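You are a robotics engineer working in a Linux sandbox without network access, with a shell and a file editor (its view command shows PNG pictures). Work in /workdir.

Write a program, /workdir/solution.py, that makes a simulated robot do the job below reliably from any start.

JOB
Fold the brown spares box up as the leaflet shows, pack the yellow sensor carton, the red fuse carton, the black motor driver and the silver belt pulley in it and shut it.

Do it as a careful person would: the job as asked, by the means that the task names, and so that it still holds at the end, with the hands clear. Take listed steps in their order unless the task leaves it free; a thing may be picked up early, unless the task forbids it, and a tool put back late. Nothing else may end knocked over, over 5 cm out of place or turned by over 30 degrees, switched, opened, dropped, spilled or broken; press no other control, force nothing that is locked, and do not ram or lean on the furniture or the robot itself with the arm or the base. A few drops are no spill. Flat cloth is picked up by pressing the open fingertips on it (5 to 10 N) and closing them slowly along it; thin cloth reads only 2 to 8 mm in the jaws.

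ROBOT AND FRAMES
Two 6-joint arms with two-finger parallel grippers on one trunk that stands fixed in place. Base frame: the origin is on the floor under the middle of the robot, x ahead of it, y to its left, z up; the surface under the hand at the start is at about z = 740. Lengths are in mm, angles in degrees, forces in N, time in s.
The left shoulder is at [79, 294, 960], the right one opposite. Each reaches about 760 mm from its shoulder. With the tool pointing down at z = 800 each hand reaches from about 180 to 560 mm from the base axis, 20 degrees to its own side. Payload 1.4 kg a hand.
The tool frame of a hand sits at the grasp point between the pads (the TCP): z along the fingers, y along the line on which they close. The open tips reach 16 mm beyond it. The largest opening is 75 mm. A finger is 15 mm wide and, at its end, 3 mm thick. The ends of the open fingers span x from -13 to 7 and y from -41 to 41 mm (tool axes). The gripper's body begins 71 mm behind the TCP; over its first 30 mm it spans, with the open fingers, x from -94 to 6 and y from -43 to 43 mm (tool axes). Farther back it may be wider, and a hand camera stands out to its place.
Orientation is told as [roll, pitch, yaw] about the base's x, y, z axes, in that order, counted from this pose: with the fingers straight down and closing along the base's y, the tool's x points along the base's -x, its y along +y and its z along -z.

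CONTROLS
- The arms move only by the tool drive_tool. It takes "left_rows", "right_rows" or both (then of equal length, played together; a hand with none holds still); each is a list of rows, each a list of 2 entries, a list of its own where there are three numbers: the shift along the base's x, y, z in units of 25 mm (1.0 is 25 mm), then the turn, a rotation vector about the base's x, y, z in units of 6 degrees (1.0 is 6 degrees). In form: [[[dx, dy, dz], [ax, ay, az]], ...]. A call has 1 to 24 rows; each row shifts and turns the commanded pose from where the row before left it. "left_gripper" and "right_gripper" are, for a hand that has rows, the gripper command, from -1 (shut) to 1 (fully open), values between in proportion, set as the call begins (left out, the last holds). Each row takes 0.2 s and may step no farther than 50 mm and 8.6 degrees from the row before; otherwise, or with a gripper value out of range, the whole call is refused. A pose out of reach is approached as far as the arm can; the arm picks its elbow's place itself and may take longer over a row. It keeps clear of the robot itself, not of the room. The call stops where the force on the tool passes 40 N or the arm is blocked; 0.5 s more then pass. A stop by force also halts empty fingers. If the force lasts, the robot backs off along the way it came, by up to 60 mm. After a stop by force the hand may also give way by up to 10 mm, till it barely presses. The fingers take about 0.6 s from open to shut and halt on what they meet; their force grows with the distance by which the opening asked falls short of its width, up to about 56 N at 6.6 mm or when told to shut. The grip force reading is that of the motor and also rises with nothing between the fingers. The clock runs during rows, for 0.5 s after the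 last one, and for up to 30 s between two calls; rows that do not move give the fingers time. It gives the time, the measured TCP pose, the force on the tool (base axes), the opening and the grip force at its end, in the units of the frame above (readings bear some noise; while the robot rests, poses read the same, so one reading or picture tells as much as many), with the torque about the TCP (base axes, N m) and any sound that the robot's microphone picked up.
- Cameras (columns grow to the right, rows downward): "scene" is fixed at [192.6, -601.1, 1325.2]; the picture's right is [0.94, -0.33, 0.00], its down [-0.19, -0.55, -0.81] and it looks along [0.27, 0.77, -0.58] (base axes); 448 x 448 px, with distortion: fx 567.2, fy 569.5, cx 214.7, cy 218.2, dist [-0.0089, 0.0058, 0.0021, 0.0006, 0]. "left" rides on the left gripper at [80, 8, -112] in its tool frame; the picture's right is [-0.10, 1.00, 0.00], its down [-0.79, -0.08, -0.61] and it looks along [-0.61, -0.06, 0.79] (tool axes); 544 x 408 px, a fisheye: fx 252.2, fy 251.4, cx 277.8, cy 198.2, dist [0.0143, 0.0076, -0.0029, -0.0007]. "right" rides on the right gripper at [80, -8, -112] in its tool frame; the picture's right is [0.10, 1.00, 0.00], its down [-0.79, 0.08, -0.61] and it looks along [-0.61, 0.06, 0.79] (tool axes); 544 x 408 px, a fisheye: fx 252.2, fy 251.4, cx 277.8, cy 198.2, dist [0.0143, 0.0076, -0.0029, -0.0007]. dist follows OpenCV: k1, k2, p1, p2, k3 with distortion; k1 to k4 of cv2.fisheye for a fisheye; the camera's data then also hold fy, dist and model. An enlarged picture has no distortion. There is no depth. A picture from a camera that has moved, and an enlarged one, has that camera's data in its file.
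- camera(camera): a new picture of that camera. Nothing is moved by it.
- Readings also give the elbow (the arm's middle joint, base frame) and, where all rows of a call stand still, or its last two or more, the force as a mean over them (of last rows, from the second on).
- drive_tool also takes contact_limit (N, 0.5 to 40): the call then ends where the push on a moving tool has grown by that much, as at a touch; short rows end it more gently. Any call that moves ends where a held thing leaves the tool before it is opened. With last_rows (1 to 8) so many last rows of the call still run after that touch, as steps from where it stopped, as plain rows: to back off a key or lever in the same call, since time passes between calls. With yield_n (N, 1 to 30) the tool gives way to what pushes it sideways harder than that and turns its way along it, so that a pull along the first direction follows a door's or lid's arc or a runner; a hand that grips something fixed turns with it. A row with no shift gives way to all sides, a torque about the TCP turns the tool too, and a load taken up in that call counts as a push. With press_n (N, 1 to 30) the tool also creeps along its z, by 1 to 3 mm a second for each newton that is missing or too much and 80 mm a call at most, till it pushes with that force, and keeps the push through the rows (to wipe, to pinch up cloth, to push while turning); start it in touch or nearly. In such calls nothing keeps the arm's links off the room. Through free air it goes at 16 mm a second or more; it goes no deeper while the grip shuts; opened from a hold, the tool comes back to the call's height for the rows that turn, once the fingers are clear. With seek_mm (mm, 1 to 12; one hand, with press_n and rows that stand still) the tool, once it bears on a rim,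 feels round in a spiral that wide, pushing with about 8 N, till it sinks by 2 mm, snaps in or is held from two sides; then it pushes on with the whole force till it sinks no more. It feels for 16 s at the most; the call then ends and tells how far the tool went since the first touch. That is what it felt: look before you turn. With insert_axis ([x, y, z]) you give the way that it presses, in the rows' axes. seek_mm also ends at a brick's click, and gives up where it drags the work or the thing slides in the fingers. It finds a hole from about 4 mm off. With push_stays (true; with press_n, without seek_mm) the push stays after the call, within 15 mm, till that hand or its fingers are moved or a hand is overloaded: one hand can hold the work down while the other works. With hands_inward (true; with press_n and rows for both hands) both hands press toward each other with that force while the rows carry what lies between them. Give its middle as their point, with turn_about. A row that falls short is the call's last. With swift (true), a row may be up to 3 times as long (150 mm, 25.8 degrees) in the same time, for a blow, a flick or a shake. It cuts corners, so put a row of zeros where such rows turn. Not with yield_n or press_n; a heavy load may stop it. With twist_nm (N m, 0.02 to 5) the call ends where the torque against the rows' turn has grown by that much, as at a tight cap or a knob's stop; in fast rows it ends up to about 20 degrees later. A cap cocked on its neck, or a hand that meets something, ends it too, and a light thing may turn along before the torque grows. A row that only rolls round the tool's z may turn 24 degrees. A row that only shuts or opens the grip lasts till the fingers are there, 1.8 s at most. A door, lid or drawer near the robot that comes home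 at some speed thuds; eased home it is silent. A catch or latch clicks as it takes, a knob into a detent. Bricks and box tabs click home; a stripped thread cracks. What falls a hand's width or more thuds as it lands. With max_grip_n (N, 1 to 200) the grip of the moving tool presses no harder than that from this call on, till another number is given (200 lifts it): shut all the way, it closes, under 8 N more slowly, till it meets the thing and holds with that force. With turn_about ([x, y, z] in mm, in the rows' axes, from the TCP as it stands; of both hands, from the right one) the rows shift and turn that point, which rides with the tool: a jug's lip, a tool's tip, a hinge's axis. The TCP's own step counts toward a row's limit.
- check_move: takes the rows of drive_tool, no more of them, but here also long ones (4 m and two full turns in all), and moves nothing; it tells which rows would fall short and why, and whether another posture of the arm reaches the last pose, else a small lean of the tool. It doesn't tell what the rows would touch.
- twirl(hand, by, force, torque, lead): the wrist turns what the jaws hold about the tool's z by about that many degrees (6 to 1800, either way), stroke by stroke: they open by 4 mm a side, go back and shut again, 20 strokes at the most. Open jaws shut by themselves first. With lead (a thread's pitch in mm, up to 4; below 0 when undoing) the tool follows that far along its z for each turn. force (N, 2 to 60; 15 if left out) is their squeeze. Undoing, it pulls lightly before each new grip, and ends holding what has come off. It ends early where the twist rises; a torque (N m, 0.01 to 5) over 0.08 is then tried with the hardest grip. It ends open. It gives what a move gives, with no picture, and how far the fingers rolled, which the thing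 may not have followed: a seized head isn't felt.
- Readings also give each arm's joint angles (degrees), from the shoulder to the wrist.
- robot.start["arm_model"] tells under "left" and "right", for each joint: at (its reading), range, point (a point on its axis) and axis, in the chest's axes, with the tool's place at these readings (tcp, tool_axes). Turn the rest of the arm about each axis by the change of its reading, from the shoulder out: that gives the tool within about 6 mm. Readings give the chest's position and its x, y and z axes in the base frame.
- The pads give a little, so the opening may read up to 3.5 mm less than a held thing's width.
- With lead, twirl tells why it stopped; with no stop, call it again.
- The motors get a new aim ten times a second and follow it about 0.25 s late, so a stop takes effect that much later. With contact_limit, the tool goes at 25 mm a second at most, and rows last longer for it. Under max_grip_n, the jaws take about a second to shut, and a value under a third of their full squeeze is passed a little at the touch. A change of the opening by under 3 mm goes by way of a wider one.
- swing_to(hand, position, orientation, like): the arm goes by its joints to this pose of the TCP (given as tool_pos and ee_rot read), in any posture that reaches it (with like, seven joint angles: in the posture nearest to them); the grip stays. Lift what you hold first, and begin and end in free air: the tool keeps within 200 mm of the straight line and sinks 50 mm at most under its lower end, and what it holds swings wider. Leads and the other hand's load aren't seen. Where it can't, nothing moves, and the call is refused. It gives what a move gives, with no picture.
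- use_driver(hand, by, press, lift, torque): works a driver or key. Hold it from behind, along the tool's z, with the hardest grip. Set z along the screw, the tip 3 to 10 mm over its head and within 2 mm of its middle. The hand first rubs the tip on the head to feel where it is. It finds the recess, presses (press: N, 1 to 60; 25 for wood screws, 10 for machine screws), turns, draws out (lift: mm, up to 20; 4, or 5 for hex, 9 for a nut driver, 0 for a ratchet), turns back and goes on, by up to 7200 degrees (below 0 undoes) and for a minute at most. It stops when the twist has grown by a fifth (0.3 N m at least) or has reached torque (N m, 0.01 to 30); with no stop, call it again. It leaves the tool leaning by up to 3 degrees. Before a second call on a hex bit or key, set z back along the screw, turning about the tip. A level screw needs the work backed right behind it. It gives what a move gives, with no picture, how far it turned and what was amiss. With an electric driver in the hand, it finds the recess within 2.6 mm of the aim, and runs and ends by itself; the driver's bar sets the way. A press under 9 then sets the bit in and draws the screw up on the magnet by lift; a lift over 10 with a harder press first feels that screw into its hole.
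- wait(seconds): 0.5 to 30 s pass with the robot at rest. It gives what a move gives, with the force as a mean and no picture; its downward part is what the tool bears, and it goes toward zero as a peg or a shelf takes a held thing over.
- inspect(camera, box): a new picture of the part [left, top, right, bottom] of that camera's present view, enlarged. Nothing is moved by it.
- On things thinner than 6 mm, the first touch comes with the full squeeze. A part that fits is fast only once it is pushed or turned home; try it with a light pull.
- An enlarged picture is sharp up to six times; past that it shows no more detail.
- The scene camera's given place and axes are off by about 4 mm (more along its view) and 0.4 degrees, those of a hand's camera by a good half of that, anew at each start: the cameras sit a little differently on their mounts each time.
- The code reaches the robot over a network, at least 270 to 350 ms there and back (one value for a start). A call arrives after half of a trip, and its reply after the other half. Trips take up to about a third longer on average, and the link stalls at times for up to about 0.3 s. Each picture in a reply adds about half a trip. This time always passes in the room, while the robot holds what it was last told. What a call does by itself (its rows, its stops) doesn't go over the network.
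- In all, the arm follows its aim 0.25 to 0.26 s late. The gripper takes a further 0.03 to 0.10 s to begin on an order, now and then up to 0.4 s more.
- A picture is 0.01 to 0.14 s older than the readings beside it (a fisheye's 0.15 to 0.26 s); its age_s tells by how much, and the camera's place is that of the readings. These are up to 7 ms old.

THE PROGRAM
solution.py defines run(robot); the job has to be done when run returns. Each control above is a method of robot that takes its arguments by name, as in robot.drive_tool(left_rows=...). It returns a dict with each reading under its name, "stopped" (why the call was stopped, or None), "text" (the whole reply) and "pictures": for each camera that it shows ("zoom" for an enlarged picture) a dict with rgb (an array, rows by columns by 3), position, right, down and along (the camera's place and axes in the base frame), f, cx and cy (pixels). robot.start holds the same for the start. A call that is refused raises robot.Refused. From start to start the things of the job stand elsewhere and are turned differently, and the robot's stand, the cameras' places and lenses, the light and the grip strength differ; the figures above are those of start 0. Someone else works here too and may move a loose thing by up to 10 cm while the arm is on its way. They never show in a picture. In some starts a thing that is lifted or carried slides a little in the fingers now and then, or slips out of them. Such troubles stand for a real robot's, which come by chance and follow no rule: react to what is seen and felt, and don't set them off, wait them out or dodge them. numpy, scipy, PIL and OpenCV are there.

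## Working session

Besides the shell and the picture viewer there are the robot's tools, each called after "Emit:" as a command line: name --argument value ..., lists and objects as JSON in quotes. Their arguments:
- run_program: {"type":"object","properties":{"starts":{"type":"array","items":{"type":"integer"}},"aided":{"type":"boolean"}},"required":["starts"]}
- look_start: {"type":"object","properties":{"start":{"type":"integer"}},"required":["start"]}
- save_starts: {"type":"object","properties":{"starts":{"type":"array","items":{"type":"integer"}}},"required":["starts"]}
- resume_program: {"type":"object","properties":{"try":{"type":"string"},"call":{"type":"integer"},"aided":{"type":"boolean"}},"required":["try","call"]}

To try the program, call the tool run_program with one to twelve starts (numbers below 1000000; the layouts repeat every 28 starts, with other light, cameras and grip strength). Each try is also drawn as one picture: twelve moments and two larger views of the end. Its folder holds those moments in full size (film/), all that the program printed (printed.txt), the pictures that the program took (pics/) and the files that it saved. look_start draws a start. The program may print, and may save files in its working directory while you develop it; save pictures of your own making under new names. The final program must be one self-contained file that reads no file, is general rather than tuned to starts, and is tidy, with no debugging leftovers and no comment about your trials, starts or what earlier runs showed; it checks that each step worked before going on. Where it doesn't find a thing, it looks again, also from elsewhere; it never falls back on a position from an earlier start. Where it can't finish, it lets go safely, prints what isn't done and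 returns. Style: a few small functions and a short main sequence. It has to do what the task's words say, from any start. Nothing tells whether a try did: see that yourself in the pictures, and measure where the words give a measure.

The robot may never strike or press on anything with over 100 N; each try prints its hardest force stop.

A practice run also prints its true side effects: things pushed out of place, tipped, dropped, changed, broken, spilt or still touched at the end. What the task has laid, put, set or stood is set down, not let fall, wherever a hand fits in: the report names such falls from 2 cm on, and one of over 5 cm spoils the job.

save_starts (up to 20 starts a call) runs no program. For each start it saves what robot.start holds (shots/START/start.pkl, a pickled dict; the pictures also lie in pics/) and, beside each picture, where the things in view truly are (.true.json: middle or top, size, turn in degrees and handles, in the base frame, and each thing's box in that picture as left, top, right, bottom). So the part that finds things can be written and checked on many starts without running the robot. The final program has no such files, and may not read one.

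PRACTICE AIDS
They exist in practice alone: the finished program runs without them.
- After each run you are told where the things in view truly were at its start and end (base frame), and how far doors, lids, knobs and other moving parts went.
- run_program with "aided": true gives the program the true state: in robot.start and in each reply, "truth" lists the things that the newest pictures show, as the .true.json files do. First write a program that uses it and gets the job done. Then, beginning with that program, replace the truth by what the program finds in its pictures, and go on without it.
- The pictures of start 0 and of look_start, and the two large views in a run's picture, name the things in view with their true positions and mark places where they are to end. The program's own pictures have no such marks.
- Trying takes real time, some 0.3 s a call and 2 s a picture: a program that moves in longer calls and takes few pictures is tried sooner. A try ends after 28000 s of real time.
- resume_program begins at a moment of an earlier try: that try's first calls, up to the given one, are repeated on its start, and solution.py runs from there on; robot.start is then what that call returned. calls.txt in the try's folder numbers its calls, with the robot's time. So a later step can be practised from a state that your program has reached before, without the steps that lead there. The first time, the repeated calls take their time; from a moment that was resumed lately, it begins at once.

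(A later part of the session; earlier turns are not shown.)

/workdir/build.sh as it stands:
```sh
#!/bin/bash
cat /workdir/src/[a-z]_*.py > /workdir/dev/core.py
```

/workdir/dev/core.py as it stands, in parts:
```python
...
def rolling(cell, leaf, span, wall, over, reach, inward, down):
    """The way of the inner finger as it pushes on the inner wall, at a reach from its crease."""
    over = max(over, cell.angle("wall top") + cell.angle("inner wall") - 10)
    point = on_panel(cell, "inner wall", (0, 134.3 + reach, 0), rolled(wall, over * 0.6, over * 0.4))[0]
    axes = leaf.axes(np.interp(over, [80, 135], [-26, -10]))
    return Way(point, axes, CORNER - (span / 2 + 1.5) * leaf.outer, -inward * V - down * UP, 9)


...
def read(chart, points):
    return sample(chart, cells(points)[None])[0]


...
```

```bash
cd /workdir && cp bak/solution_117.py solution.py; for d in runs/130_*; do echo == $d; grep -c -E "TROUBLE|Trouble" $d/log.txt; sed -n '/STEP 4/,$p' $d/log.txt | sed -n '/ g50/,$p' | cut -c1-130 | head -24; done
```

```text
== runs/130_start36
0
t518 l(0,177,51)e(-3,2,0) g50 
t523 l(0,58,59)e(-2,-8,-6) g50 b0.7 WT=86 FW=90 IW=10 FFE=90 NFE=90
t526 l(0,44,57)e(-5,-7,-4) g50 b0.3 IW=6
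t528 l(0,47,30)e(-3,-8,3) g35 b1.0 WT=98 IW=27
[left tool]
t532 l(0,66,21)e(-3,-2,2) g24 b1.2 IW=54
t536 r(0,-155,115)e(-2,-4,-6) 
t538 l(0,67,12)e(0,-2,5) g30 (396,55,741,0,0)
t541 l(0,75,16)e(2,-9,2) g8.4 (397,46,741,0,0) IW=109 WT=72 FS=88
t543 l(0,73,16)e(3,-5,3) g8.8 b1.3 (397,49,743,0,1)
SOUND heard: click, click []
t545 l(0,78,7)e(0,-9,10) g16 b1.1 (397,49,741,0,0) IW=101 WT=80
t548 l(0,73,10)e(-1,-2,0) g9.6 (394,51,743,0,1)
t550 l(0,75,90)e(4,-4,2) IW=99
t552 l(-20,50,110)e(-6,6,-1) r(0,-155,115)e(-1,-1,1) 
 L45 l 299 (393,47,0) FW=92 WT=83 IW=95 FBE=99 NFE=86
  zoom 
KEEP k4 call 351
t558 l(0,155,115)e(-3,2,0) r(0,-155,115)e(1,0,0) 
== runs/130_start37
0
t572 l(0,179,48)e(-2,3,0) g50 
t577 l(0,58,59)e(-2,-9,-2) g50 b0.8 WT=77 FW=91 IW=12 FFE=98 NFE=98 NS=87 FS=87
t580 l(0,56,56)e(-3,-6,-9) g51 b0.7 WT=98 FFE=92 NFE=93 NS=91 FS=91
t582 l(0,44,57)e(-6,-6,-8) g50 b0.2 WT=92 IW=6 NFE=90 FFE=90
[left tool]
t586 l(0,47,30)e(-6,-8,2) g35 b0.9 WT=98 IW=32
[left tool]
t590 l(0,66,21)e(-4,-4,0) g28 b0.9 IW=52
t593 r(0,-155,115)e(0,-4,-7) IW=56
t596 l(0,67,12)e(-2,-5,2) g28 (395,47,742,-2,0) IW=58
t598 l(0,75,16)e(1,-10,2) g8.3 (396,39,742,-2,1) IW=111 WT=69 FS=88
t600 l(0,73,16)e(1,-8,1) g9.1 b1.0 (396,41,743,-2,1)
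SOUND heard: click, click []
t603 l(0,78,7)e(-2,-11,7) g17 b1.1 (396,41,741,-2,0) IW=101 WT=79
t606 l(0,73,10)e(-4,-4,-2) g9.4 (393,44,744,-2,1)
t608 l(0,75,90)e(2,-8,-2) (393,44,742,-2,0) IW=98
t610 l(-20,50,110)e(-5,4,-1) r(0,-155,115)e(-1,-2,-4) 
 L50 l 265 (396,41,-2) FW=91 WT=83 IW=95 FFE=86 NFE=84
  zoom 
KEEP k4 call 406
t616 l(0,155,115)e(-2,4,0) r(0,-155,115)e(0,-1,-2) 
== runs/130_start38
0
t547 l(0,176,52)e(-1,3,-1) g50 
t552 l(0,58,59)e(-2,-6,-3) g50 b0.8 WT=77 FW=91 IW=10 FFE=98 NFE=96 FS=87
t555 l(0,56,56)e(-3,-4,-8) g50 b0.7 WT=98 FFE=93 NFE=92 NS=90 FS=90
t557 l(0,44,57)e(-5,-6,-4) g50 b0.4 WT=88 IW=5 FFE=90
t560 l(0,47,30)e(-5,-8,4) g35 b1.0 WT=99 IW=26
t562 l(0,66,21)e(-5,-2,2) g23 b1.2 IW=54
t566 r(0,-155,115)e(-1,-1,-3) (414,48,741,1,0) IW=51 NFE=90
t568 l(0,67,12)e(-3,2,4) g30 (414,50,741,0,0) IW=58
t571 l(0,75,16)e(3,-9,3) g8.7 (417,38,742,0,0) IW=111 WT=69
t573 l(0,73,16)e(3,-6,3) g9 b1.3 
SOUND heard: click, click []
t576 l(0,78,7)e(2,-11,8) g17 b1.1 (418,40,741,0,0) IW=100 WT=80
t578 l(0,73,10)e(-1,-1,-3) g9.9 (416,44,742,0,1)
t581 l(0,75,90)e(6,-2,0) IW=98
t583 l(-20,50,110)e(-1,0,-2) r(0,-155,115)e(1,-1,0) 
 L48 l 295 (403,43,1) FW=90 WT=83 IW=95 NFE=83
  zoom 
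KEEP k4 call 364
t588 l(0,155,115)e(-2,0,-2) r(0,-155,115)e(1,-1,-3) 
== runs/130_start39
0
t578 l(0,177,51)e(-1,3,0) g50 
t583 l(0,58,59)e(0,-7,-7) g50 b0.6 WT=89 FW=86 IW=10 FFE=92 NFE=89 FS=89
t584 l(0,44,57)e(-2,-6,-4) g50 b0.4 WT=85 IW=6 FW=90
t587 l(0,47,30)e(-2,-8,3) g35 b1.0 WT=98 IW=28
[left tool]
[left tool]
t591 l(0,66,21)e(-2,-1,1) g25 b1.1 IW=55 FW=89 FFE=90
t595 r(0,-155,115)e(2,3,1) 
t597 l(0,67,12)e(1,-3,2) g30 (391,78,742,-2,0) IW=59 WT=96
t600 l(0,75,16)e(5,-10,3) g8.8 (394,71,743,-2,1) IW=111 WT=69
t601 l(0,73,16)e(3,-4,1) g9.1 b1.0 (392,75,742,-1,0)
SOUND heard: click, click []
t604 l(0,78,7)e(1,-6,8) g18 b1.1 IW=101 FW=90 WT=80
t606 l(0,73,10)e(0,0,0) g9.9 (391,78,743,-2,1)
t609 l(0,75,90)e(5,-2,-1) IW=98
t611 l(-20,50,110)e(-6,4,1) r(0,-155,115)e(2,-1,2) 
 L53 l 215 (397,74,-1) FW=92 WT=83 IW=95 FBE=97 NFE=86
  zoom 
KEEP k4 call 397
t616 l(0,155,115)e(-2,2,2) r(0,-155,115)e(2,-2,1) 
== runs/130_start40
0
t595 l(0,172,56)e(-3,4,-1) g50 
t599 l(0,58,59)e(-3,-8,3) g50 b0.9 WT=61 FW=91 IW=15 FFE=99 NFE=99
t602 l(0,56,56)e(-2,-7,2) g50 b0.9 IW=33 FS=84
t604 l(0,56,56)e(-2,-7,-1) g50 b0.9 WT=59 IW=45 NFE=97
t607 l(0,56,56)e(-13,0,-32) g51 b0.4 FW=89 WT=97 IW=63 NFE=90 FFE=90 NS=90 FS=90
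t609 l(0,44,57)e(-16,-9,-18) g50 b-0.5 IW=44 WT=76 FW=83
t612 l(0,47,30)e(-13,-7,-8) g35 b0.4 IW=55 FW=88 WT=87
t614 l(0,66,21)e(-12,-1,-6) g28 b0.2 IW=61 WT=95
t617 r(0,-155,115)e(-2,1,0) 
t620 l(0,67,12)e(-6,0,-1) g29 (405,57,742,0,0) FW=90
t622 l(0,75,16)e(-1,-3,0) g8.5 (410,52,743,1,1) IW=108 WT=72
t624 l(0,73,16)e(-2,3,-4) g9 b0.4 (409,56,742,1,0)
t627 l(0,78,7)e(1,-5,5) g17 b1.0 (412,50,741,0,0) IW=102 WT=78
SOUND heard: click, click []
t629 l(0,73,10)e(-1,2,-2) g9.7 (411,55,744,1,2) IW=100 WT=81
t632 l(0,75,90)e(5,-1,0) (411,55,742,1,0)
t634 l(-20,50,110)e(-2,2,-2) r(0,-155,115)e(0,1,3) 
 L54 l 291 (404,45,0) FW=89 WT=83 IW=95
  zoom 
KEEP k4 call 421
t639 l(0,155,115)e(0,2,0) r(0,-155,115)e(-2,2,3) 
== runs/130_start54
0
t536 l(0,171,57)e(0,2,-2) g50 
t541 l(0,58,59)e(2,-7,1) g50 b0.9 WT=67 FW=91 IW=15 FFE=99 NFE=99
t544 l(0,56,56)e(1,-7,1) g50 b0.9 IW=24 FS=86
t546 l(0,56,56)e(1,-7,-1) g50 b0.9 WT=70 IW=31
t549 l(0,56,56)e(-7,0,-29) g50 b0.5 WT=98 IW=59 NFE=91 FFE=91 NS=91 FS=90
t551 l(0,44,57)e(-10,-9,-17) g50 b-0.5 WT=78 IW=40 FW=84 FFE=89
t554 l(0,47,30)e(-9,-5,-5) g35 b0.6 IW=53 FW=88 WT=87
t556 l(0,66,21)e(-8,-1,-2) g25 b0.7 IW=60 WT=95
t560 r(0,-155,115)e(2,2,-1) 
t562 l(0,67,12)e(-2,-1,3) g30 (400,57,742,2,0)
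t565 l(0,75,16)e(3,-9,2) g8.5 (404,48,742,2,1) IW=106 FW=90 WT=74 FS=88
t566 l(0,73,16)e(2,-3,-1) g9 b0.8 (404,53,742,2,0) NS=89
SOUND heard: click, click []
t569 l(0,78,7)e(5,-10,9) g16 b1.1 (407,48,741,2,0) IW=101 WT=80
t572 l(0,73,10)e(2,0,0) g10 (405,56,743,2,1)
t574 l(0,75,90)e(5,-1,1) IW=98
t576 l(-20,50,110)e(-3,1,-1) r(0,-155,115)e(2,0,1) 
 L49 l 296 (399,44,0) FW=90 WT=83 IW=95
  zoom 
KEEP k4 call 382
t581 l(0,155,115)e(0,3,1) r(0,-155,115)e(1,0,2) 
```

```bash
cd /workdir && for d in runs/118_start26 runs/111_* runs/109_* runs/098_*; do sed -n '/STEP 4/,$p' $d/log.txt | grep -m2 ' g50' | cut -c1-110; done; sed -n '/^def lay_top_on_ears/,/^def stand_up/p' src/e_fold.py
```

```text
t462 l(0,179,47)e(0,2,-1) g50 
t468 l(0,44,56)e(-1,-8,1) g50 b0.8 WT=75 IW=13 FW=91 FFE=98 NFE=94 FS=86
t630 l(0,178,49)e(-3,3,1) g50 
t635 l(0,44,56)e(-3,-5,7) g50 b1.2 WT=56 IW=22 FW=91 NFE=99 FFE=99
t581 l(0,173,55)e(-3,4,0) g50 
t586 l(0,44,56)e(-1,-6,-1) g50 b0.7 WT=80 IW=11 FW=90 FFE=90 NFE=90
t498 l(0,177,51)e(-2,0,0) g50 
t503 l(0,44,56)e(0,-5,0) g50 b0.8 WT=76 IW=13 FW=91 FFE=98 NFE=94 FS=87
t434 l(0,177,50)e(1,1,0) g50 
t439 l(0,44,56)e(-2,-8,2) g50 b0.9 WT=73 IW=14 FW=90 FFE=98 NFE=93 FS=86
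t549 l(0,177,50)e(-2,1,0) g50 
t554 l(0,44,56)e(-2,-4,0) g50 b0.9 WT=76 IW=12 FW=91 FFE=98 NFE=94
t530 l(0,178,48)e(-4,1,0) g50 
t535 l(0,44,56)e(-4,-6,-1) g50 b0.8 WT=79 IW=11 FW=91 FFE=93 NFE=95 NS=88
t427 l(0,178,49)e(-1,0,2) g50 
t432 l(0,44,56)e(-2,-7,3) g50 b1.0 WT=72 IW=12 FW=91 FFE=98 NFE=93 FS=86
t566 l(0,178,48)e(-2,1,1) g50 
t571 l(0,44,56)e(-1,-8,0) g50 b0.8 (389,81,741,1,0) WT=76 IW=13 FW=89 FFE=96 NFE=91 FS=87
def lay_top_on_ears(cell, leaf):
    """Stands the front wall up and pushes close to its top, so that ears which stick up give way before the card."""
    stages = [(cell.angle("front wall"), 0, 27, 0.5, -0.5), (70, 0, 14, 1, -0.3), (88, 3, 13, 1.4, 0),
              (91, 25, 13, 4, 1.9), (91, 48, 13, 5.2, 4.8), (91, 68, 13, 4.2, 8), (91, 85, 13, 4, 12)]
    push_from_outside(cell, leaf.hand, [rolling(cell, leaf, 50, *stage) for stage in stages], 50)
    for down in 15, 18, 21, 22:
        way = rolling(cell, leaf, 50, 91, 95, 14, 4, down)
        if cell.tip(leaf.hand, way.tip)[2] < WALL:
            break
        cell.move({leaf.hand: [way]}, hold=6)
    cell.move({leaf.hand: [rolling(cell, leaf, 50, 91, 90, *stage) for stage in [(16, 4, 7), (26, 5, 5.5)]]}, hold=0)


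def stand_up_again(cell, leaf):
```

```bash
cd /workdir && python3 - <<'EOF'
s=open('src/e_fold.py').read()
s=s.replace('''(70, 0, 14, 1, -0.3), (88, 3, 13, 1.4, 0),
              (91, 25, 13, 4, 1.9), (91, 48, 13, 5.2, 4.8), (91, 68, 13, 4.2, 8), (91, 85, 13, 4, 12)]''','''(70, 0, 10, 1, -0.3), (88, 3, 8, 1.4, 0),
              (91, 25, 8, 4, 1.9), (91, 48, 8, 5.2, 4.8), (91, 68, 9, 4.2, 8), (91, 85, 10, 4, 12)]''')
s=s.replace("rolling(cell, leaf, 50, 91, 95, 14, 4, down)","rolling(cell, leaf, 50, 91, 95, 11, 4, down)")
open('src/e_fold.py','w').write(s)
EOF
./build.sh; cp dev/core.py solution.py; cp solution.py bak/solution_131.py; rm -rf bak/src_131; cp -r src bak/src_131; python3 -c "import solution"; awk 'length>120' solution.py | wc -l; python3 -m pyflakes solution.py 2>/dev/null | head; diff bak/solution_117.py solution.py | grep -c '^[<>]'
```

```text
0
60
```

Emit:
run_program --starts '[82,68,56,57,58,59]'

```text
start 82: the program ran to its end; ended at 1128 s after 754 calls; force stops 0; side effects: none; picture: runs/131_start82/film.png
truly, at the start (base frame, mm): brown spares box middle [337.0, 22.0, 741.0], turned 163.0 degrees; yellow sensor carton middle [505.0, 258.0, 750.0], turned -53.0 degrees; brown spares box inside top [337.0, 20.0, 743.0], turned 163.0 degrees; red fuse carton middle [547.0, 163.0, 750.0], turned -76.0 degrees; black motor driver middle [511.0, -3.0, 749.0], turned -82.0 degrees; silver belt pulley middle [545.0, -115.0, 750.0], turned 52.0 degrees; brown spares box back wall middle [307.0, -76.0, 741.0], turned to -0.0 degrees (shut 90.0, open 0.0); brown spares box lid middle [278.0, -168.0, 741.0], turned to 0.0 degrees (shut 90.0, open 0.0); brown spares box left back ear middle [411.0, -108.0, 741.0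], turned to 0.0 degrees (shut 90.0, open 0.0); brown spares box left lid wing middle [371.0, -201.0, 741.0], turned to 0.0 degrees (shut 90.0, open 0.0); brown spares box right back ear middle [202.0, -43.0, 741.0], turned to 0.0 degrees (shut 90.0, open 0.0); brown spares box right lid wing middle [182.0, -142.0, 741.0], turned to 0.0 degrees (shut 90.0, open 0.0); brown spares box left side middle [442.0, -11.0, 741.0], turned to -0.0 degrees (shut 90.0, open 0.0); brown spares box lid flap middle [250.0, -257.0, 741.0], turned to 0.0 degrees (shut 90.0, open 0.0); brown spares box right side middle [232.0, 55.0, 741.0], turned to -0.0 degrees (shut 90.0, open 0.0); brown spares box front wall middle [368.0, 120.0, 741.0], turned to -0.0 degrees (shut 90.0, open 0.0)
truly, at the end (base frame, mm): brown spares box middle [400.0, 65.0, 741.0], turned 179.0 degrees; brown spares box wall top middle [402.0, 139.0, 793.0], turned to 82.7 degrees (shut 90.0, open 0.0); brown spares box front wall middle [402.0, 142.0, 767.0], turned to 89.5 degrees (shut 90.0, open 0.0); brown spares box back wall middle [399.0, -12.0, 767.0], turned to 87.9 degrees (shut 90.0, open 0.0); brown spares box inner wall middle [402.0, 135.0, 768.0], turned to 96.4 degrees (shut 90.0, open 0.0); brown spares box lid flap middle [402.0, 131.0, 768.0], turned to 86.4 degrees (shut 90.0, open 0.0); brown spares box right back ear middle [344.0, -6.0, 767.0], turned to 92.1 degrees (shut 90.0, open 0.0); brown spares box lid middle [400.0, 59.0, 791.0], turned to 93.5 degrees (shut 90.0, open 0.0); brown spares box right lid wing middle [325.0, 63.0, 772.0], turned to 102.0 degrees (shut 90.0, open 0.0); brown spares box right side middle [317.0, 67.0, 767.0], turned to 90.1 degrees (shut 90.0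, open 0.0); brown spares box left side middle [485.0, 64.0, 767.0], turned to 89.7 degrees (shut 90.0, open 0.0); yellow lead middle [360.0, -342.0, 743.0]; yellow plug middle [517.0, -341.0, 746.0], turned -90.0 degrees; yellow lead middle [360.0, -382.0, 743.0]; yellow plug middle [517.0, -381.0, 746.0], turned -90.0 degrees; yellow plug middle [203.0, -341.0, 746.0], turned -90.0 degrees
truly, parts that move: brown spares box back wall turns from 90 (shut) to 0 (open) degrees: -0 at the start, -1.5 to 90.8 on the way, 87.9 at the end; brown spares box lid turns from 90 (shut) to 0 (open) degrees: 0 at the start, -0.3 to 93.5 on the way, 93.5 at the end; brown spares box left back ear turns from 90 (shut) to 0 (open) degrees: 0 at the start, -15.5 to 172.1 on the way, 92.5 at the end; brown spares box left lid wing turns from 90 (shut) to 0 (open) degrees: 0 at the start, 0 to 172 on the way, 102.4 at the end; brown spares box right back ear turns from 90 (shut) to 0 (open) degrees: 0 at the start, -72.6 to 172.1 on the way, 92.1 at the end; brown spares box right lid wing turns from 90 (shut) to 0 (open) degrees: 0 at the start, 0 to 172 on the way, 102 at the end; brown spares box left side turns from 90 (shut) to 0 (open) degrees: -0 at the start, -0 to 142.1 on the way, 89.7 at the end; brown spares box lid flap turns from 90 (shut) to 0 (open) degrees: 0 at the start, 0 to 172 on the way, 86.4 at the end
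Done: far side wall up
Done: near side wall up
Done: front ears in
Done: back ears in
Done: front wall rolled over
Done: near wing up
Done: far wing up
Done: flap up
Done: yellow sensor carton packed
Done: red fuse carton packed
Done: black motor driver packed
Done: silver belt pulley packed
Done: parts checked
Done: lid shut
Done: hands clear

start 68: the program ran to its end; ended at 1256 s after 812 calls; force stops 0; side effects: none; picture: runs/131_start68/film.png
truly, at the start (base frame, mm): brown spares box middle [324.0, 17.0, 741.0], turned 146.0 degrees; yellow sensor carton middle [512.0, 217.0, 750.0], turned -22.0 degrees; brown spares box inside top [323.0, 16.0, 743.0], turned 146.0 degrees; red fuse carton middle [534.0, -28.0, 750.0], turned -83.0 degrees; black motor driver middle [511.0, -107.0, 749.0], turned 36.0 degrees; silver belt pulley middle [425.0, -218.0, 750.0], turned -117.0 degrees; brown spares box wall top middle [398.0, 125.0, 741.0], turned to -0.0 degrees (shut 90.0, open 0.0); brown spares box inner wall middle [414.0, 149.0, 741.0], turned to -0.0 degrees (shut 90.0, open 0.0); brown spares box front wall middle [381.0, 102.0, 741.0], turned to -0.0 degrees (shut 90.0, open 0.0); brown spares box right front ear middle [291.0, 163.0, 741.0], turned to -0.0 degrees (shut 90.0, open 0.0); brown spares box right side middle [233.0, 79.0, 741.0], turned to -0.0 degrees (shut 90.0, open 0.0); brown spares box left front ear middle [472.0, 40.0, 741.0], turned to -0.0 degrees (shut 90.0, open 0.0); brown spares box left lid wing middle [292.0, -206.0, 741.0], turned to 0.0 degrees (shut 90.0, open 0.0); brown spares box left back ear middle [357.0, -129.0, 741.0], turned to 0.0 degrees (shut 90.0, open 0.0); brown spares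 box lid middle [212.0, -148.0, 741.0], turned to 0.0 degrees (shut 90.0, open 0.0); brown spares box back wall middle [266.0, -68.0, 741.0], turned to -0.0 degrees (shut 90.0, open 0.0)
truly, at the end (base frame, mm): brown spares box middle [398.0, 60.0, 741.0], turned -178.0 degrees; brown spares box wall top middle [396.0, 134.0, 793.0], turned to 81.1 degrees (shut 90.0, open 0.0); brown spares box front wall middle [396.0, 137.0, 767.0], turned to 89.5 degrees (shut 90.0, open 0.0); brown spares box back wall middle [400.0, -17.0, 767.0], turned to 88.1 degrees (shut 90.0, open 0.0); brown spares box inner wall middle [396.0, 130.0, 768.0], turned to 98.0 degrees (shut 90.0, open 0.0); brown spares box right back ear middle [344.0, -13.0, 767.0], turned to 93.9 degrees (shut 90.0, open 0.0); brown spares box lid middle [398.0, 54.0, 791.0], turned to 93.4 degrees (shut 90.0, open 0.0); brown spares box right lid wing middle [323.0, 54.0, 772.0], turned to 102.6 degrees (shut 90.0, open 0.0); brown spares box left side middle [482.0, 63.0, 767.0], turned to 89.8 degrees (shut 90.0, open 0.0); brown spares box right side middle [314.0, 58.0, 767.0], turned to 89.8 degrees (shut 90.0, open 0.0); leaflet middle [691.0, -9.0, 873.0], turned -91.0 degrees; yellow lead middle [360.0, -392.0, 743.0]; yellow plug middle [517.0, -391.0, 746.0], turned -90.0 degrees; yellow lead middle [360.0, -432.0, 743.0]; yellow plug middle [203.0, -391.0, 746.0], turned -90.0 degrees; yellow plug middle [517.0, -431.0, 746.0], turned -90.0 degrees
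truly, parts that move: brown spares box wall top turns from 90 (shut) to 0 (open) degrees: -0 at the start, -0.3 to 98.3 on the way, 81.1 at the end; brown spares box inner wall turns from 90 (shut) to 0 (open) degrees: -0 at the start, -1.8 to 108.2 on the way, 98 at the end; brown spares box front wall turns from 90 (shut) to 0 (open) degrees: -0 at the start, -1.5 to 91.5 on the way, 89.5 at the end; brown spares box right front ear turns from 90 (shut) to 0 (open) degrees: -0 at the start, -21.3 to 145.8 on the way, 90 at the end; brown spares box right side turns from 90 (shut) to 0 (open) degrees: -0 at the start, -0 to 144.3 on the way, 89.8 at the end; brown spares box left front ear turns from 90 (shut) to 0 (open) degrees: -0 at the start, -20.3 to 150.2 on the way, 89.6 at the end; brown spares box left lid wing turns from 90 (shut) to 0 (open) degrees: 0 at the start, -0.2 to 172 on the way, 102.1 at the end; brown spares box left back ear turns from 90 (shut) to 0 (open) degrees: 0 at the start, -20.3 to 172.1 on the way, 93.9 at the end
Done: far side wall up
Done: near side wall up
Done: front ears in
Done: back ears in
Done: front wall rolled over
Done: near wing up
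Done: far wing up
Done: flap up
Done: yellow sensor carton packed
Done: red fuse carton packed
Done: black motor driver packed
Done: silver belt pulley packed
Done: parts checked
Done: lid shut
Done: hands clear

start 56: the program ran to its end; ended at 1123 s after 734 calls; force stops 0; side effects: none; picture: runs/131_start56/film.png
truly, at the start (base frame, mm): brown spares box middle [292.0, 131.0, 741.0], turned -157.0 degrees; yellow sensor carton middle [525.0, 171.0, 750.0], turned -87.0 degrees; brown spares box inside top [293.0, 130.0, 743.0], turned -157.0 degrees; red fuse carton middle [554.0, 65.0, 750.0], turned -74.0 degrees; black motor driver middle [544.0, -33.0, 749.0], turned -169.0 degrees; silver belt pulley middle [548.0, -133.0, 750.0], turned 9.0 degrees; yellow lead middle [360.0, -512.0, 743.0]; yellow lead middle [360.0, -472.0, 743.0]; yellow lead middle [360.0, -432.0, 743.0]; yellow lead middle [360.0, -392.0, 743.0]; yellow plug middle [203.0, -511.0, 746.0], turned -90.0 degrees; yellow plug middle [203.0, -471.0, 746.0], turned -90.0 degrees; yellow plug middle [203.0, -431.0, 746.0], turned -90.0 degrees; yellow plug middle [517.0, -511.0, 746.0], turned -90.0 degrees; yellow plug middle [517.0, -471.0, 746.0], turned -90.0 degrees; brown spares box front wall middle [252.0, 225.0, 741.0], turned to -0.0 degrees (shut 90.0, open 0.0)
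truly, at the end (base frame, mm): brown spares box middle [398.0, 53.0, 741.0], turned 179.0 degrees; brown spares box wall top middle [399.0, 126.0, 793.0], turned to 81.3 degrees (shut 90.0, open 0.0); brown spares box front wall middle [400.0, 130.0, 767.0], turned to 89.5 degrees (shut 90.0, open 0.0); brown spares box inner wall middle [399.0, 123.0, 768.0], turned to 97.8 degrees (shut 90.0, open 0.0); brown spares box back wall middle [396.0, -25.0, 767.0], turned to 88.2 degrees (shut 90.0, open 0.0); brown spares box lid flap middle [399.0, 118.0, 768.0], turned to 86.5 degrees (shut 90.0, open 0.0); brown spares box right back ear middle [341.0, -17.0, 767.0], turned to 94.9 degrees (shut 90.0, open 0.0); brown spares box lid middle [398.0, 46.0, 791.0], turned to 93.3 degrees (shut 90.0, open 0.0); brown spares box right lid wing middle [323.0, 51.0, 771.0], turned to 102.5 degrees (shut 90.0, open 0.0); brown spares box right side middle [314.0, 55.0, 767.0], turned to 89.8 degrees (shut 90.0, open 0.0); brown spares box left side middle [482.0, 51.0, 767.0], turned to 89.8 degrees (shut 90.0, open 0.0); yellow lead middle [360.0, -392.0, 743.0]; yellow plug middle [517.0, -391.0, 746.0], turned -90.0 degrees; leaflet middle [719.0, 66.0, 873.0], turned -91.0 degrees; yellow lead middle [360.0, -432.0, 743.0]; yellow plug middle [203.0, -391.0, 746.0], turned -90.0 degrees
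truly, parts that move: brown spares box front wall turns from 90 (shut) to 0 (open) degrees: -0 at the start, -1.6 to 90.5 on the way, 89.5 at the end; brown spares box left side turns from 90 (shut) to 0 (open) degrees: -0 at the start, -0 to 160.4 on the way, 89.8 at the end; brown spares box left front ear turns from 90 (shut) to 0 (open) degrees: -0 at the start, -76.6 to 147.9 on the way, 89.6 at the end; brown spares box wall top turns from 90 (shut) to 0 (open) degrees: -0 at the start, -0.2 to 98.4 on the way, 81.3 at the end; brown spares box inner wall turns from 90 (shut) to 0 (open) degrees: -0 at the start, -1.8 to 107.5 on the way, 97.8 at the end; brown spares box back wall turns from 90 (shut) to 0 (open) degrees: -0 at the start, -1.4 to 90.8 on the way, 88.2 at the end; brown spares box right lid wing turns from 90 (shut) to 0 (open) degrees: 0 at the start, 0 to 172 on the way, 102.5 at the end; brown spares box lid turns from 90 (shut) to 0 (open) degrees: 0 at the start, -0.2 to 93.3 on the way, 93.3 at the end
Done: far side wall up
Done: near side wall up
Done: front ears in
Done: back ears in
Done: front wall rolled over
Done: near wing up
Done: far wing up
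Done: flap up
Done: yellow sensor carton packed
Done: red fuse carton packed
Done: black motor driver packed
Done: silver belt pulley packed
Done: parts checked
Done: lid shut
Done: hands clear

start 57: the program ran to its end; ended at 1037 s after 677 calls; force stops 0; side effects: none; picture: runs/131_start57/film.png
truly, at the start (base frame, mm): brown spares box middle [411.0, 50.0, 741.0], turned 166.0 degrees; yellow sensor carton middle [604.0, 112.0, 750.0], turned -110.0 degrees; brown spares box inside top [411.0, 48.0, 743.0], turned 166.0 degrees; red fuse carton middle [580.0, 247.0, 750.0], turned 125.0 degrees; black motor driver middle [607.0, -100.0, 749.0], turned -81.0 degrees; silver belt pulley middle [600.0, -18.0, 750.0], turned 37.0 degrees; brown spares box right front ear middle [329.0, 175.0, 741.0], turned to -0.0 degrees (shut 90.0, open 0.0); brown spares box right side middle [305.0, 75.0, 741.0], turned to -0.0 degrees (shut 90.0, open 0.0); brown spares box right back ear middle [281.0, -24.0, 741.0], turned to 0.0 degrees (shut 90.0, open 0.0); brown spares box right lid wing middle [267.0, -124.0, 741.0], turned to 0.0 degrees (shut 90.0, open 0.0); brown spares box front wall middle [435.0, 149.0, 741.0], turned to -0.0 degrees (shut 90.0, open 0.0); brown spares box back wall middle [387.0, -50.0, 741.0], turned to -0.0 degrees (shut 90.0, open 0.0); brown spares box lid middle [364.0, -144.0, 741.0], turned to 0.0 degrees (shut 90.0, open 0.0); brown spares box wall top middle [442.0, 177.0, 741.0], turned to -0.0 degrees (shut 90.0, open 0.0); brown spares box inner wall middle [449.0, 205.0, 741.0], turned to -0.0 degrees (shut 90.0, open 0.0); brown spares box lid flap middle [342.0, -234.0, 741.0], turned to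 0.0 degrees (shut 90.0, open 0.0)
truly, at the end (base frame, mm): brown spares box middle [408.0, 63.0, 741.0], turned 179.0 degrees; brown spares box wall top middle [410.0, 137.0, 793.0], turned to 81.3 degrees (shut 90.0, open 0.0); brown spares box front wall middle [410.0, 140.0, 767.0], turned to 89.5 degrees (shut 90.0, open 0.0); brown spares box inner wall middle [410.0, 133.0, 768.0], turned to 97.8 degrees (shut 90.0, open 0.0); brown spares box back wall middle [407.0, -14.0, 767.0], turned to 88.1 degrees (shut 90.0, open 0.0); brown spares box lid flap middle [409.0, 128.0, 767.0], turned to 86.2 degrees (shut 90.0, open 0.0); brown spares box right back ear middle [352.0, -8.0, 767.0], turned to 91.8 degrees (shut 90.0, open 0.0); brown spares box lid middle [408.0, 56.0, 790.0], turned to 93.6 degrees (shut 90.0, open 0.0); brown spares box right lid wing middle [333.0, 60.0, 771.0], turned to 102.3 degrees (shut 90.0, open 0.0); brown spares box right side middle [324.0, 64.0, 767.0], turned to 89.6 degrees (shut 90.0, open 0.0); brown spares box left side middle [493.0, 62.0, 767.0], turned to 89.8 degrees (shut 90.0, open 0.0); yellow lead middle [460.0, -442.0, 743.0]; leaflet middle [771.0, -7.0, 873.0], turned -90.0 degrees; yellow lead middle [460.0, -482.0, 743.0]; yellow plug middle [617.0, -441.0, 746.0], turned -90.0 degrees; yellow lead middle [460.0, -522.0, 743.0]
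truly, parts that move: brown spares box right front ear turns from 90 (shut) to 0 (open) degrees: -0 at the start, -71.7 to 146 on the way, 89.6 at the end; brown spares box right side turns from 90 (shut) to 0 (open) degrees: -0 at the start, -0 to 159 on the way, 89.6 at the end; brown spares box right back ear turns from 90 (shut) to 0 (open) degrees: 0 at the start, -71.7 to 172 on the way, 91.8 at the end; brown spares box right lid wing turns from 90 (shut) to 0 (open) degrees: 0 at the start, 0 to 172 on the way, 102.3 at the end; brown spares box front wall turns from 90 (shut) to 0 (open) degrees: -0 at the start, -0.7 to 90.5 on the way, 89.5 at the end; brown spares box back wall turns from 90 (shut) to 0 (open) degrees: -0 at the start, -0.8 to 90.7 on the way, 88.1 at the end; brown spares box lid turns from 90 (shut) to 0 (open) degrees: 0 at the start, -0.1 to 93.6 on the way, 93.6 at the end; brown spares box wall top turns from 90 (shut) to 0 (open) degrees: -0 at the start, -0.3 to 98.4 on the way, 81.3 at the end
Done: far side wall up
Done: near side wall up
Done: front ears in
Done: back ears in
Done: front wall rolled over
Done: near wing up
Done: far wing up
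Done: flap up
Done: yellow sensor carton packed
Done: red fuse carton packed
Done: black motor driver packed
Done: silver belt pulley packed
Done: parts checked
Done: lid shut
Done: hands clear

start 58: the program ran to its end; ended at 1459 s after 961 calls; force stops 2, the hardest at 40 N; side effects: none; picture: runs/131_start58/film.png
truly, at the start (base frame, mm): brown spares box middle [350.0, -41.0, 741.0], turned 153.0 degrees; yellow sensor carton middle [515.0, 234.0, 750.0], turned -26.0 degrees; brown spares box inside top [349.0, -43.0, 743.0], turned 153.0 degrees; red fuse carton middle [556.0, -49.0, 750.0], turned -132.0 degrees; black motor driver middle [563.0, -129.0, 749.0], turned 174.0 degrees; silver belt pulley middle [467.0, -233.0, 750.0], turned 10.0 degrees; brown spares box right front ear middle [298.0, 99.0, 741.0], turned to -0.0 degrees (shut 90.0, open 0.0); brown spares box left lid wing middle [348.0, -267.0, 741.0], turned to 0.0 degrees (shut 90.0, open 0.0); brown spares box left back ear middle [402.0, -181.0, 741.0], turned to 0.0 degrees (shut 90.0, open 0.0); brown spares box front wall middle [396.0, 50.0, 741.0], turned to -0.0 degrees (shut 90.0, open 0.0); brown spares box wall top middle [409.0, 76.0, 741.0], turned to -0.0 degrees (shut 90.0, open 0.0); brown spares box inner wall middle [422.0, 101.0, 741.0], turned to -0.0 degrees (shut 90.0, open 0.0); brown spares box right side middle [252.0, 8.0, 741.0], turned to -0.0 degrees (shut 90.0, open 0.0); brown spares box lid middle [261.0, -219.0, 741.0], turned to -0.0 degrees (shut 90.0, open 0.0); brown spares box back wall middle [304.0, -133.0, 741.0], turned to -0.0 degrees (shut 90.0, open 0.0); brown spares box left side middle [448.0, -90.0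, 741.0], turned to -0.0 degrees (shut 90.0, open 0.0)
truly, at the end (base frame, mm): brown spares box middle [409.0, 54.0, 741.0], turned 179.0 degrees; brown spares box wall top middle [410.0, 128.0, 793.0], turned to 79.5 degrees (shut 90.0, open 0.0); brown spares box front wall middle [410.0, 131.0, 767.0], turned to 89.5 degrees (shut 90.0, open 0.0); brown spares box inner wall middle [410.0, 124.0, 769.0], turned to 99.5 degrees (shut 90.0, open 0.0); brown spares box back wall middle [408.0, -23.0, 767.0], turned to 88.0 degrees (shut 90.0, open 0.0); brown spares box lid flap middle [409.0, 120.0, 767.0], turned to 86.2 degrees (shut 90.0, open 0.0); brown spares box right back ear middle [353.0, -17.0, 767.0], turned to 92.6 degrees (shut 90.0, open 0.0); brown spares box lid middle [409.0, 47.0, 790.0], turned to 93.7 degrees (shut 90.0, open 0.0); brown spares box right lid wing middle [333.0, 51.0, 771.0], turned to 102.2 degrees (shut 90.0, open 0.0); brown spares box right side middle [325.0, 55.0, 767.0], turned to 90.2 degrees (shut 90.0, open 0.0); brown spares box left side middle [493.0, 53.0, 767.0], turned to 89.8 degrees (shut 90.0, open 0.0); leaflet middle [728.0, 36.0, 873.0], turned -86.0 degrees; yellow lead middle [410.0, -442.0, 743.0]; yellow plug middle [253.0, -441.0, 746.0], turned -90.0 degrees; yellow plug middle [567.0, -441.0, 746.0], turned -90.0 degrees; yellow lead middle [410.0, -482.0, 743.0]
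truly, parts that move: brown spares box right front ear turns from 90 (shut) to 0 (open) degrees: -0 at the start, -52.7 to 142.7 on the way, 89.6 at the end; brown spares box left lid wing turns from 90 (shut) to 0 (open) degrees: 0 at the start, 0 to 172 on the way, 102.5 at the end; brown spares box left back ear turns from 90 (shut) to 0 (open) degrees: 0 at the start, -5.4 to 172.1 on the way, 93.3 at the end; brown spares box front wall turns from 90 (shut) to 0 (open) degrees: -0 at the start, -0.8 to 91.8 on the way, 89.5 at the end; brown spares box wall top turns from 90 (shut) to 0 (open) degrees: -0 at the start, -0.3 to 97.6 on the way, 79.5 at the end; brown spares box inner wall turns from 90 (shut) to 0 (open) degrees: -0 at the start, -1.6 to 110.2 on the way, 99.5 at the end; brown spares box right side turns from 90 (shut) to 0 (open) degrees: -0 at the start, -0 to 153.6 on the way, 90.2 at the end; brown spares box lid turns from 90 (shut) to 0 (open) degrees: -0 at the start, -0.1 to 93.7 on the way, 93.7 at the end
Trouble: stopped in row 11 (left hand): the force on the tool passed its limit at 40 N (the readings are from after the stop); the commanded pose is now the measured one
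Trouble: stopped in row 11 (left hand): the force on the tool passed its limit at 40 N (the readings are from after the stop); the commanded pose is now the measured one
Done: far side wall up
Done: near side wall up
Done: front ears in
Done: back ears in
Trouble: the front wall does not come up
Done: front wall rolled over
Done: near wing up
Done: far wing up
Done: flap up
Done: yellow sensor carton packed
Done: red fuse carton packed
Done: black motor driver packed
Done: silver belt pulley packed
Done: parts checked
Done: lid shut
Done: hands clear

start 59: the program ran to its end; ended at 1260 s after 820 calls; force stops 1, the hardest at 40 N; side effects: none; picture: runs/131_start59/film.png
truly, at the start (base frame, mm): brown spares box middle [372.0, 113.0, 741.0], turned 141.0 degrees; yellow sensor carton middle [584.0, 162.0, 750.0], turned 25.0 degrees; brown spares box inside top [371.0, 112.0, 743.0], turned 141.0 degrees; red fuse carton middle [583.0, -48.0, 750.0], turned 180.0 degrees; black motor driver middle [570.0, -255.0, 749.0], turned -167.0 degrees; silver belt pulley middle [564.0, 50.0, 750.0], turned -166.0 degrees; brown spares box right side middle [287.0, 183.0, 741.0], turned to -0.0 degrees (shut 90.0, open 0.0); brown spares box left lid wing middle [322.0, -106.0, 741.0], turned to 0.0 degrees (shut 90.0, open 0.0); brown spares box right back ear middle [223.0, 104.0, 741.0], turned to 0.0 degrees (shut 90.0, open 0.0); brown spares box back wall middle [308.0, 34.0, 741.0], turned to -0.0 degrees (shut 90.0, open 0.0); brown spares box right front ear middle [352.0, 262.0, 741.0], turned to -0.0 degrees (shut 90.0, open 0.0); brown spares box lid middle [247.0, -41.0, 741.0], turned to -0.0 degrees (shut 90.0, open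 0.0); brown spares box left back ear middle [393.0, -35.0, 741.0], turned to 0.0 degrees (shut 90.0, open 0.0); brown spares box front wall middle [437.0, 193.0, 741.0], turned to -0.0 degrees (shut 90.0, open 0.0); brown spares box lid flap middle [188.0, -113.0, 741.0], turned to 0.0 degrees (shut 90.0, open 0.0); brown spares box wall top middle [455.0, 215.0, 741.0], turned to -0.0 degrees (shut 90.0, open 0.0)
truly, at the end (base frame, mm): brown spares box middle [403.0, 60.0, 741.0], turned 180.0 degrees; brown spares box wall top middle [404.0, 134.0, 793.0], turned to 80.7 degrees (shut 90.0, open 0.0); brown spares box front wall middle [404.0, 137.0, 767.0], turned to 89.5 degrees (shut 90.0, open 0.0); brown spares box back wall middle [403.0, -17.0, 767.0], turned to 88.2 degrees (shut 90.0, open 0.0); brown spares box inner wall middle [404.0, 130.0, 768.0], turned to 98.4 degrees (shut 90.0, open 0.0); brown spares box lid flap middle [404.0, 126.0, 769.0], turned to 87.0 degrees (shut 90.0, open 0.0); brown spares box right back ear middle [347.0, -10.0, 767.0], turned to 95.2 degrees (shut 90.0, open 0.0); brown spares box lid middle [403.0, 54.0, 791.0], turned to 92.9 degrees (shut 90.0, open 0.0); brown spares box right lid wing middle [328.0, 57.0, 772.0], turned to 102.6 degrees (shut 90.0, open 0.0); brown spares box left side middle [488.0, 60.0, 767.0], turned to 89.8 degrees (shut 90.0, open 0.0); brown spares box right side middle [319.0, 61.0, 767.0], turned to 89.8 degrees (shut 90.0, open 0.0); yellow lead middle [410.0, -392.0, 743.0]; yellow lead middle [410.0, -432.0, 743.0]; yellow plug middle [567.0, -391.0, 746.0], turned -90.0 degrees; leaflet middle [761.0, -11.0, 873.0], turned -91.0 degrees; yellow plug middle [567.0, -431.0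, 746.0], turned -90.0 degrees
truly, parts that move: brown spares box right side turns from 90 (shut) to 0 (open) degrees: -0 at the start, -0 to 143.5 on the way, 89.8 at the end; brown spares box left lid wing turns from 90 (shut) to 0 (open) degrees: 0 at the start, 0 to 172 on the way, 102.6 at the end; brown spares box right back ear turns from 90 (shut) to 0 (open) degrees: 0 at the start, -19.8 to 172.1 on the way, 95.2 at the end; brown spares box back wall turns from 90 (shut) to 0 (open) degrees: -0 at the start, -1.3 to 90.8 on the way, 88.2 at the end; brown spares box right front ear turns from 90 (shut) to 0 (open) degrees: -0 at the start, -19.8 to 147.5 on the way, 89.6 at the end; brown spares box lid turns from 90 (shut) to 0 (open) degrees: -0 at the start, -0.3 to 92.9 on the way, 92.9 at the end; brown spares box left back ear turns from 90 (shut) to 0 (open) degrees: 0 at the start, -8.4 to 172.1 on the way, 95.2 at the end; brown spares box front wall turns from 90 (shut) to 0 (open) degrees: -0 at the start, -0.7 to 91.5 on the way, 89.5 at the end
Trouble: stopped in row 12 (right hand): the force on the tool passed its limit at 40 N (the readings are from after the stop); the commanded pose is now the measured one
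Done: far side wall up
Done: near side wall up
Done: front ears in
Done: back ears in
Done: front wall rolled over
Done: near wing up
Done: far wing up
Done: flap up
Done: yellow sensor carton packed
Done: red fuse carton packed
Done: black motor driver packed
Done: silver belt pulley packed
Done: parts checked
Done: lid shut
Done: hands clear
```

```bash
cd /workdir; for d in runs/131_*; do echo == $d $(grep -c '^Done' $d/printed.txt); grep -v '^Done' $d/printed.txt | cut -c1-160; done
```

```text
== runs/131_start56 15
== runs/131_start57 15
== runs/131_start58 15
Trouble: stopped in row 11 (left hand): the force on the tool passed its limit at 40 N (the readings are from after the stop); the commanded pose is now the mea
Trouble: stopped in row 11 (left hand): the force on the tool passed its limit at 40 N (the readings are from after the stop); the commanded pose is now the mea
Trouble: the front wall does not come up
== runs/131_start59 15
Trouble: stopped in row 12 (right hand): the force on the tool passed its limit at 40 N (the readings are from after the stop); the commanded pose is now the me
== runs/131_start68 15
== runs/131_start82 15
```

```bash
cd /workdir; cmp solution.py bak/solution_131.py && echo same; for s in 58 59; do echo == $s; grep -n -i -E "limit|stopp" runs/131_start$s/calls.txt | cut -c1-200 | head -5; head -3 runs/131_start$s/calls.txt | cut -c1-200; done
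```

```text
same
== 58
1 1.1 s swing_to
2 2.4 s swing_to
3 2.7 s camera
== 59
1 1.1 s swing_to
2 2.3 s swing_to
3 2.8 s camera
```

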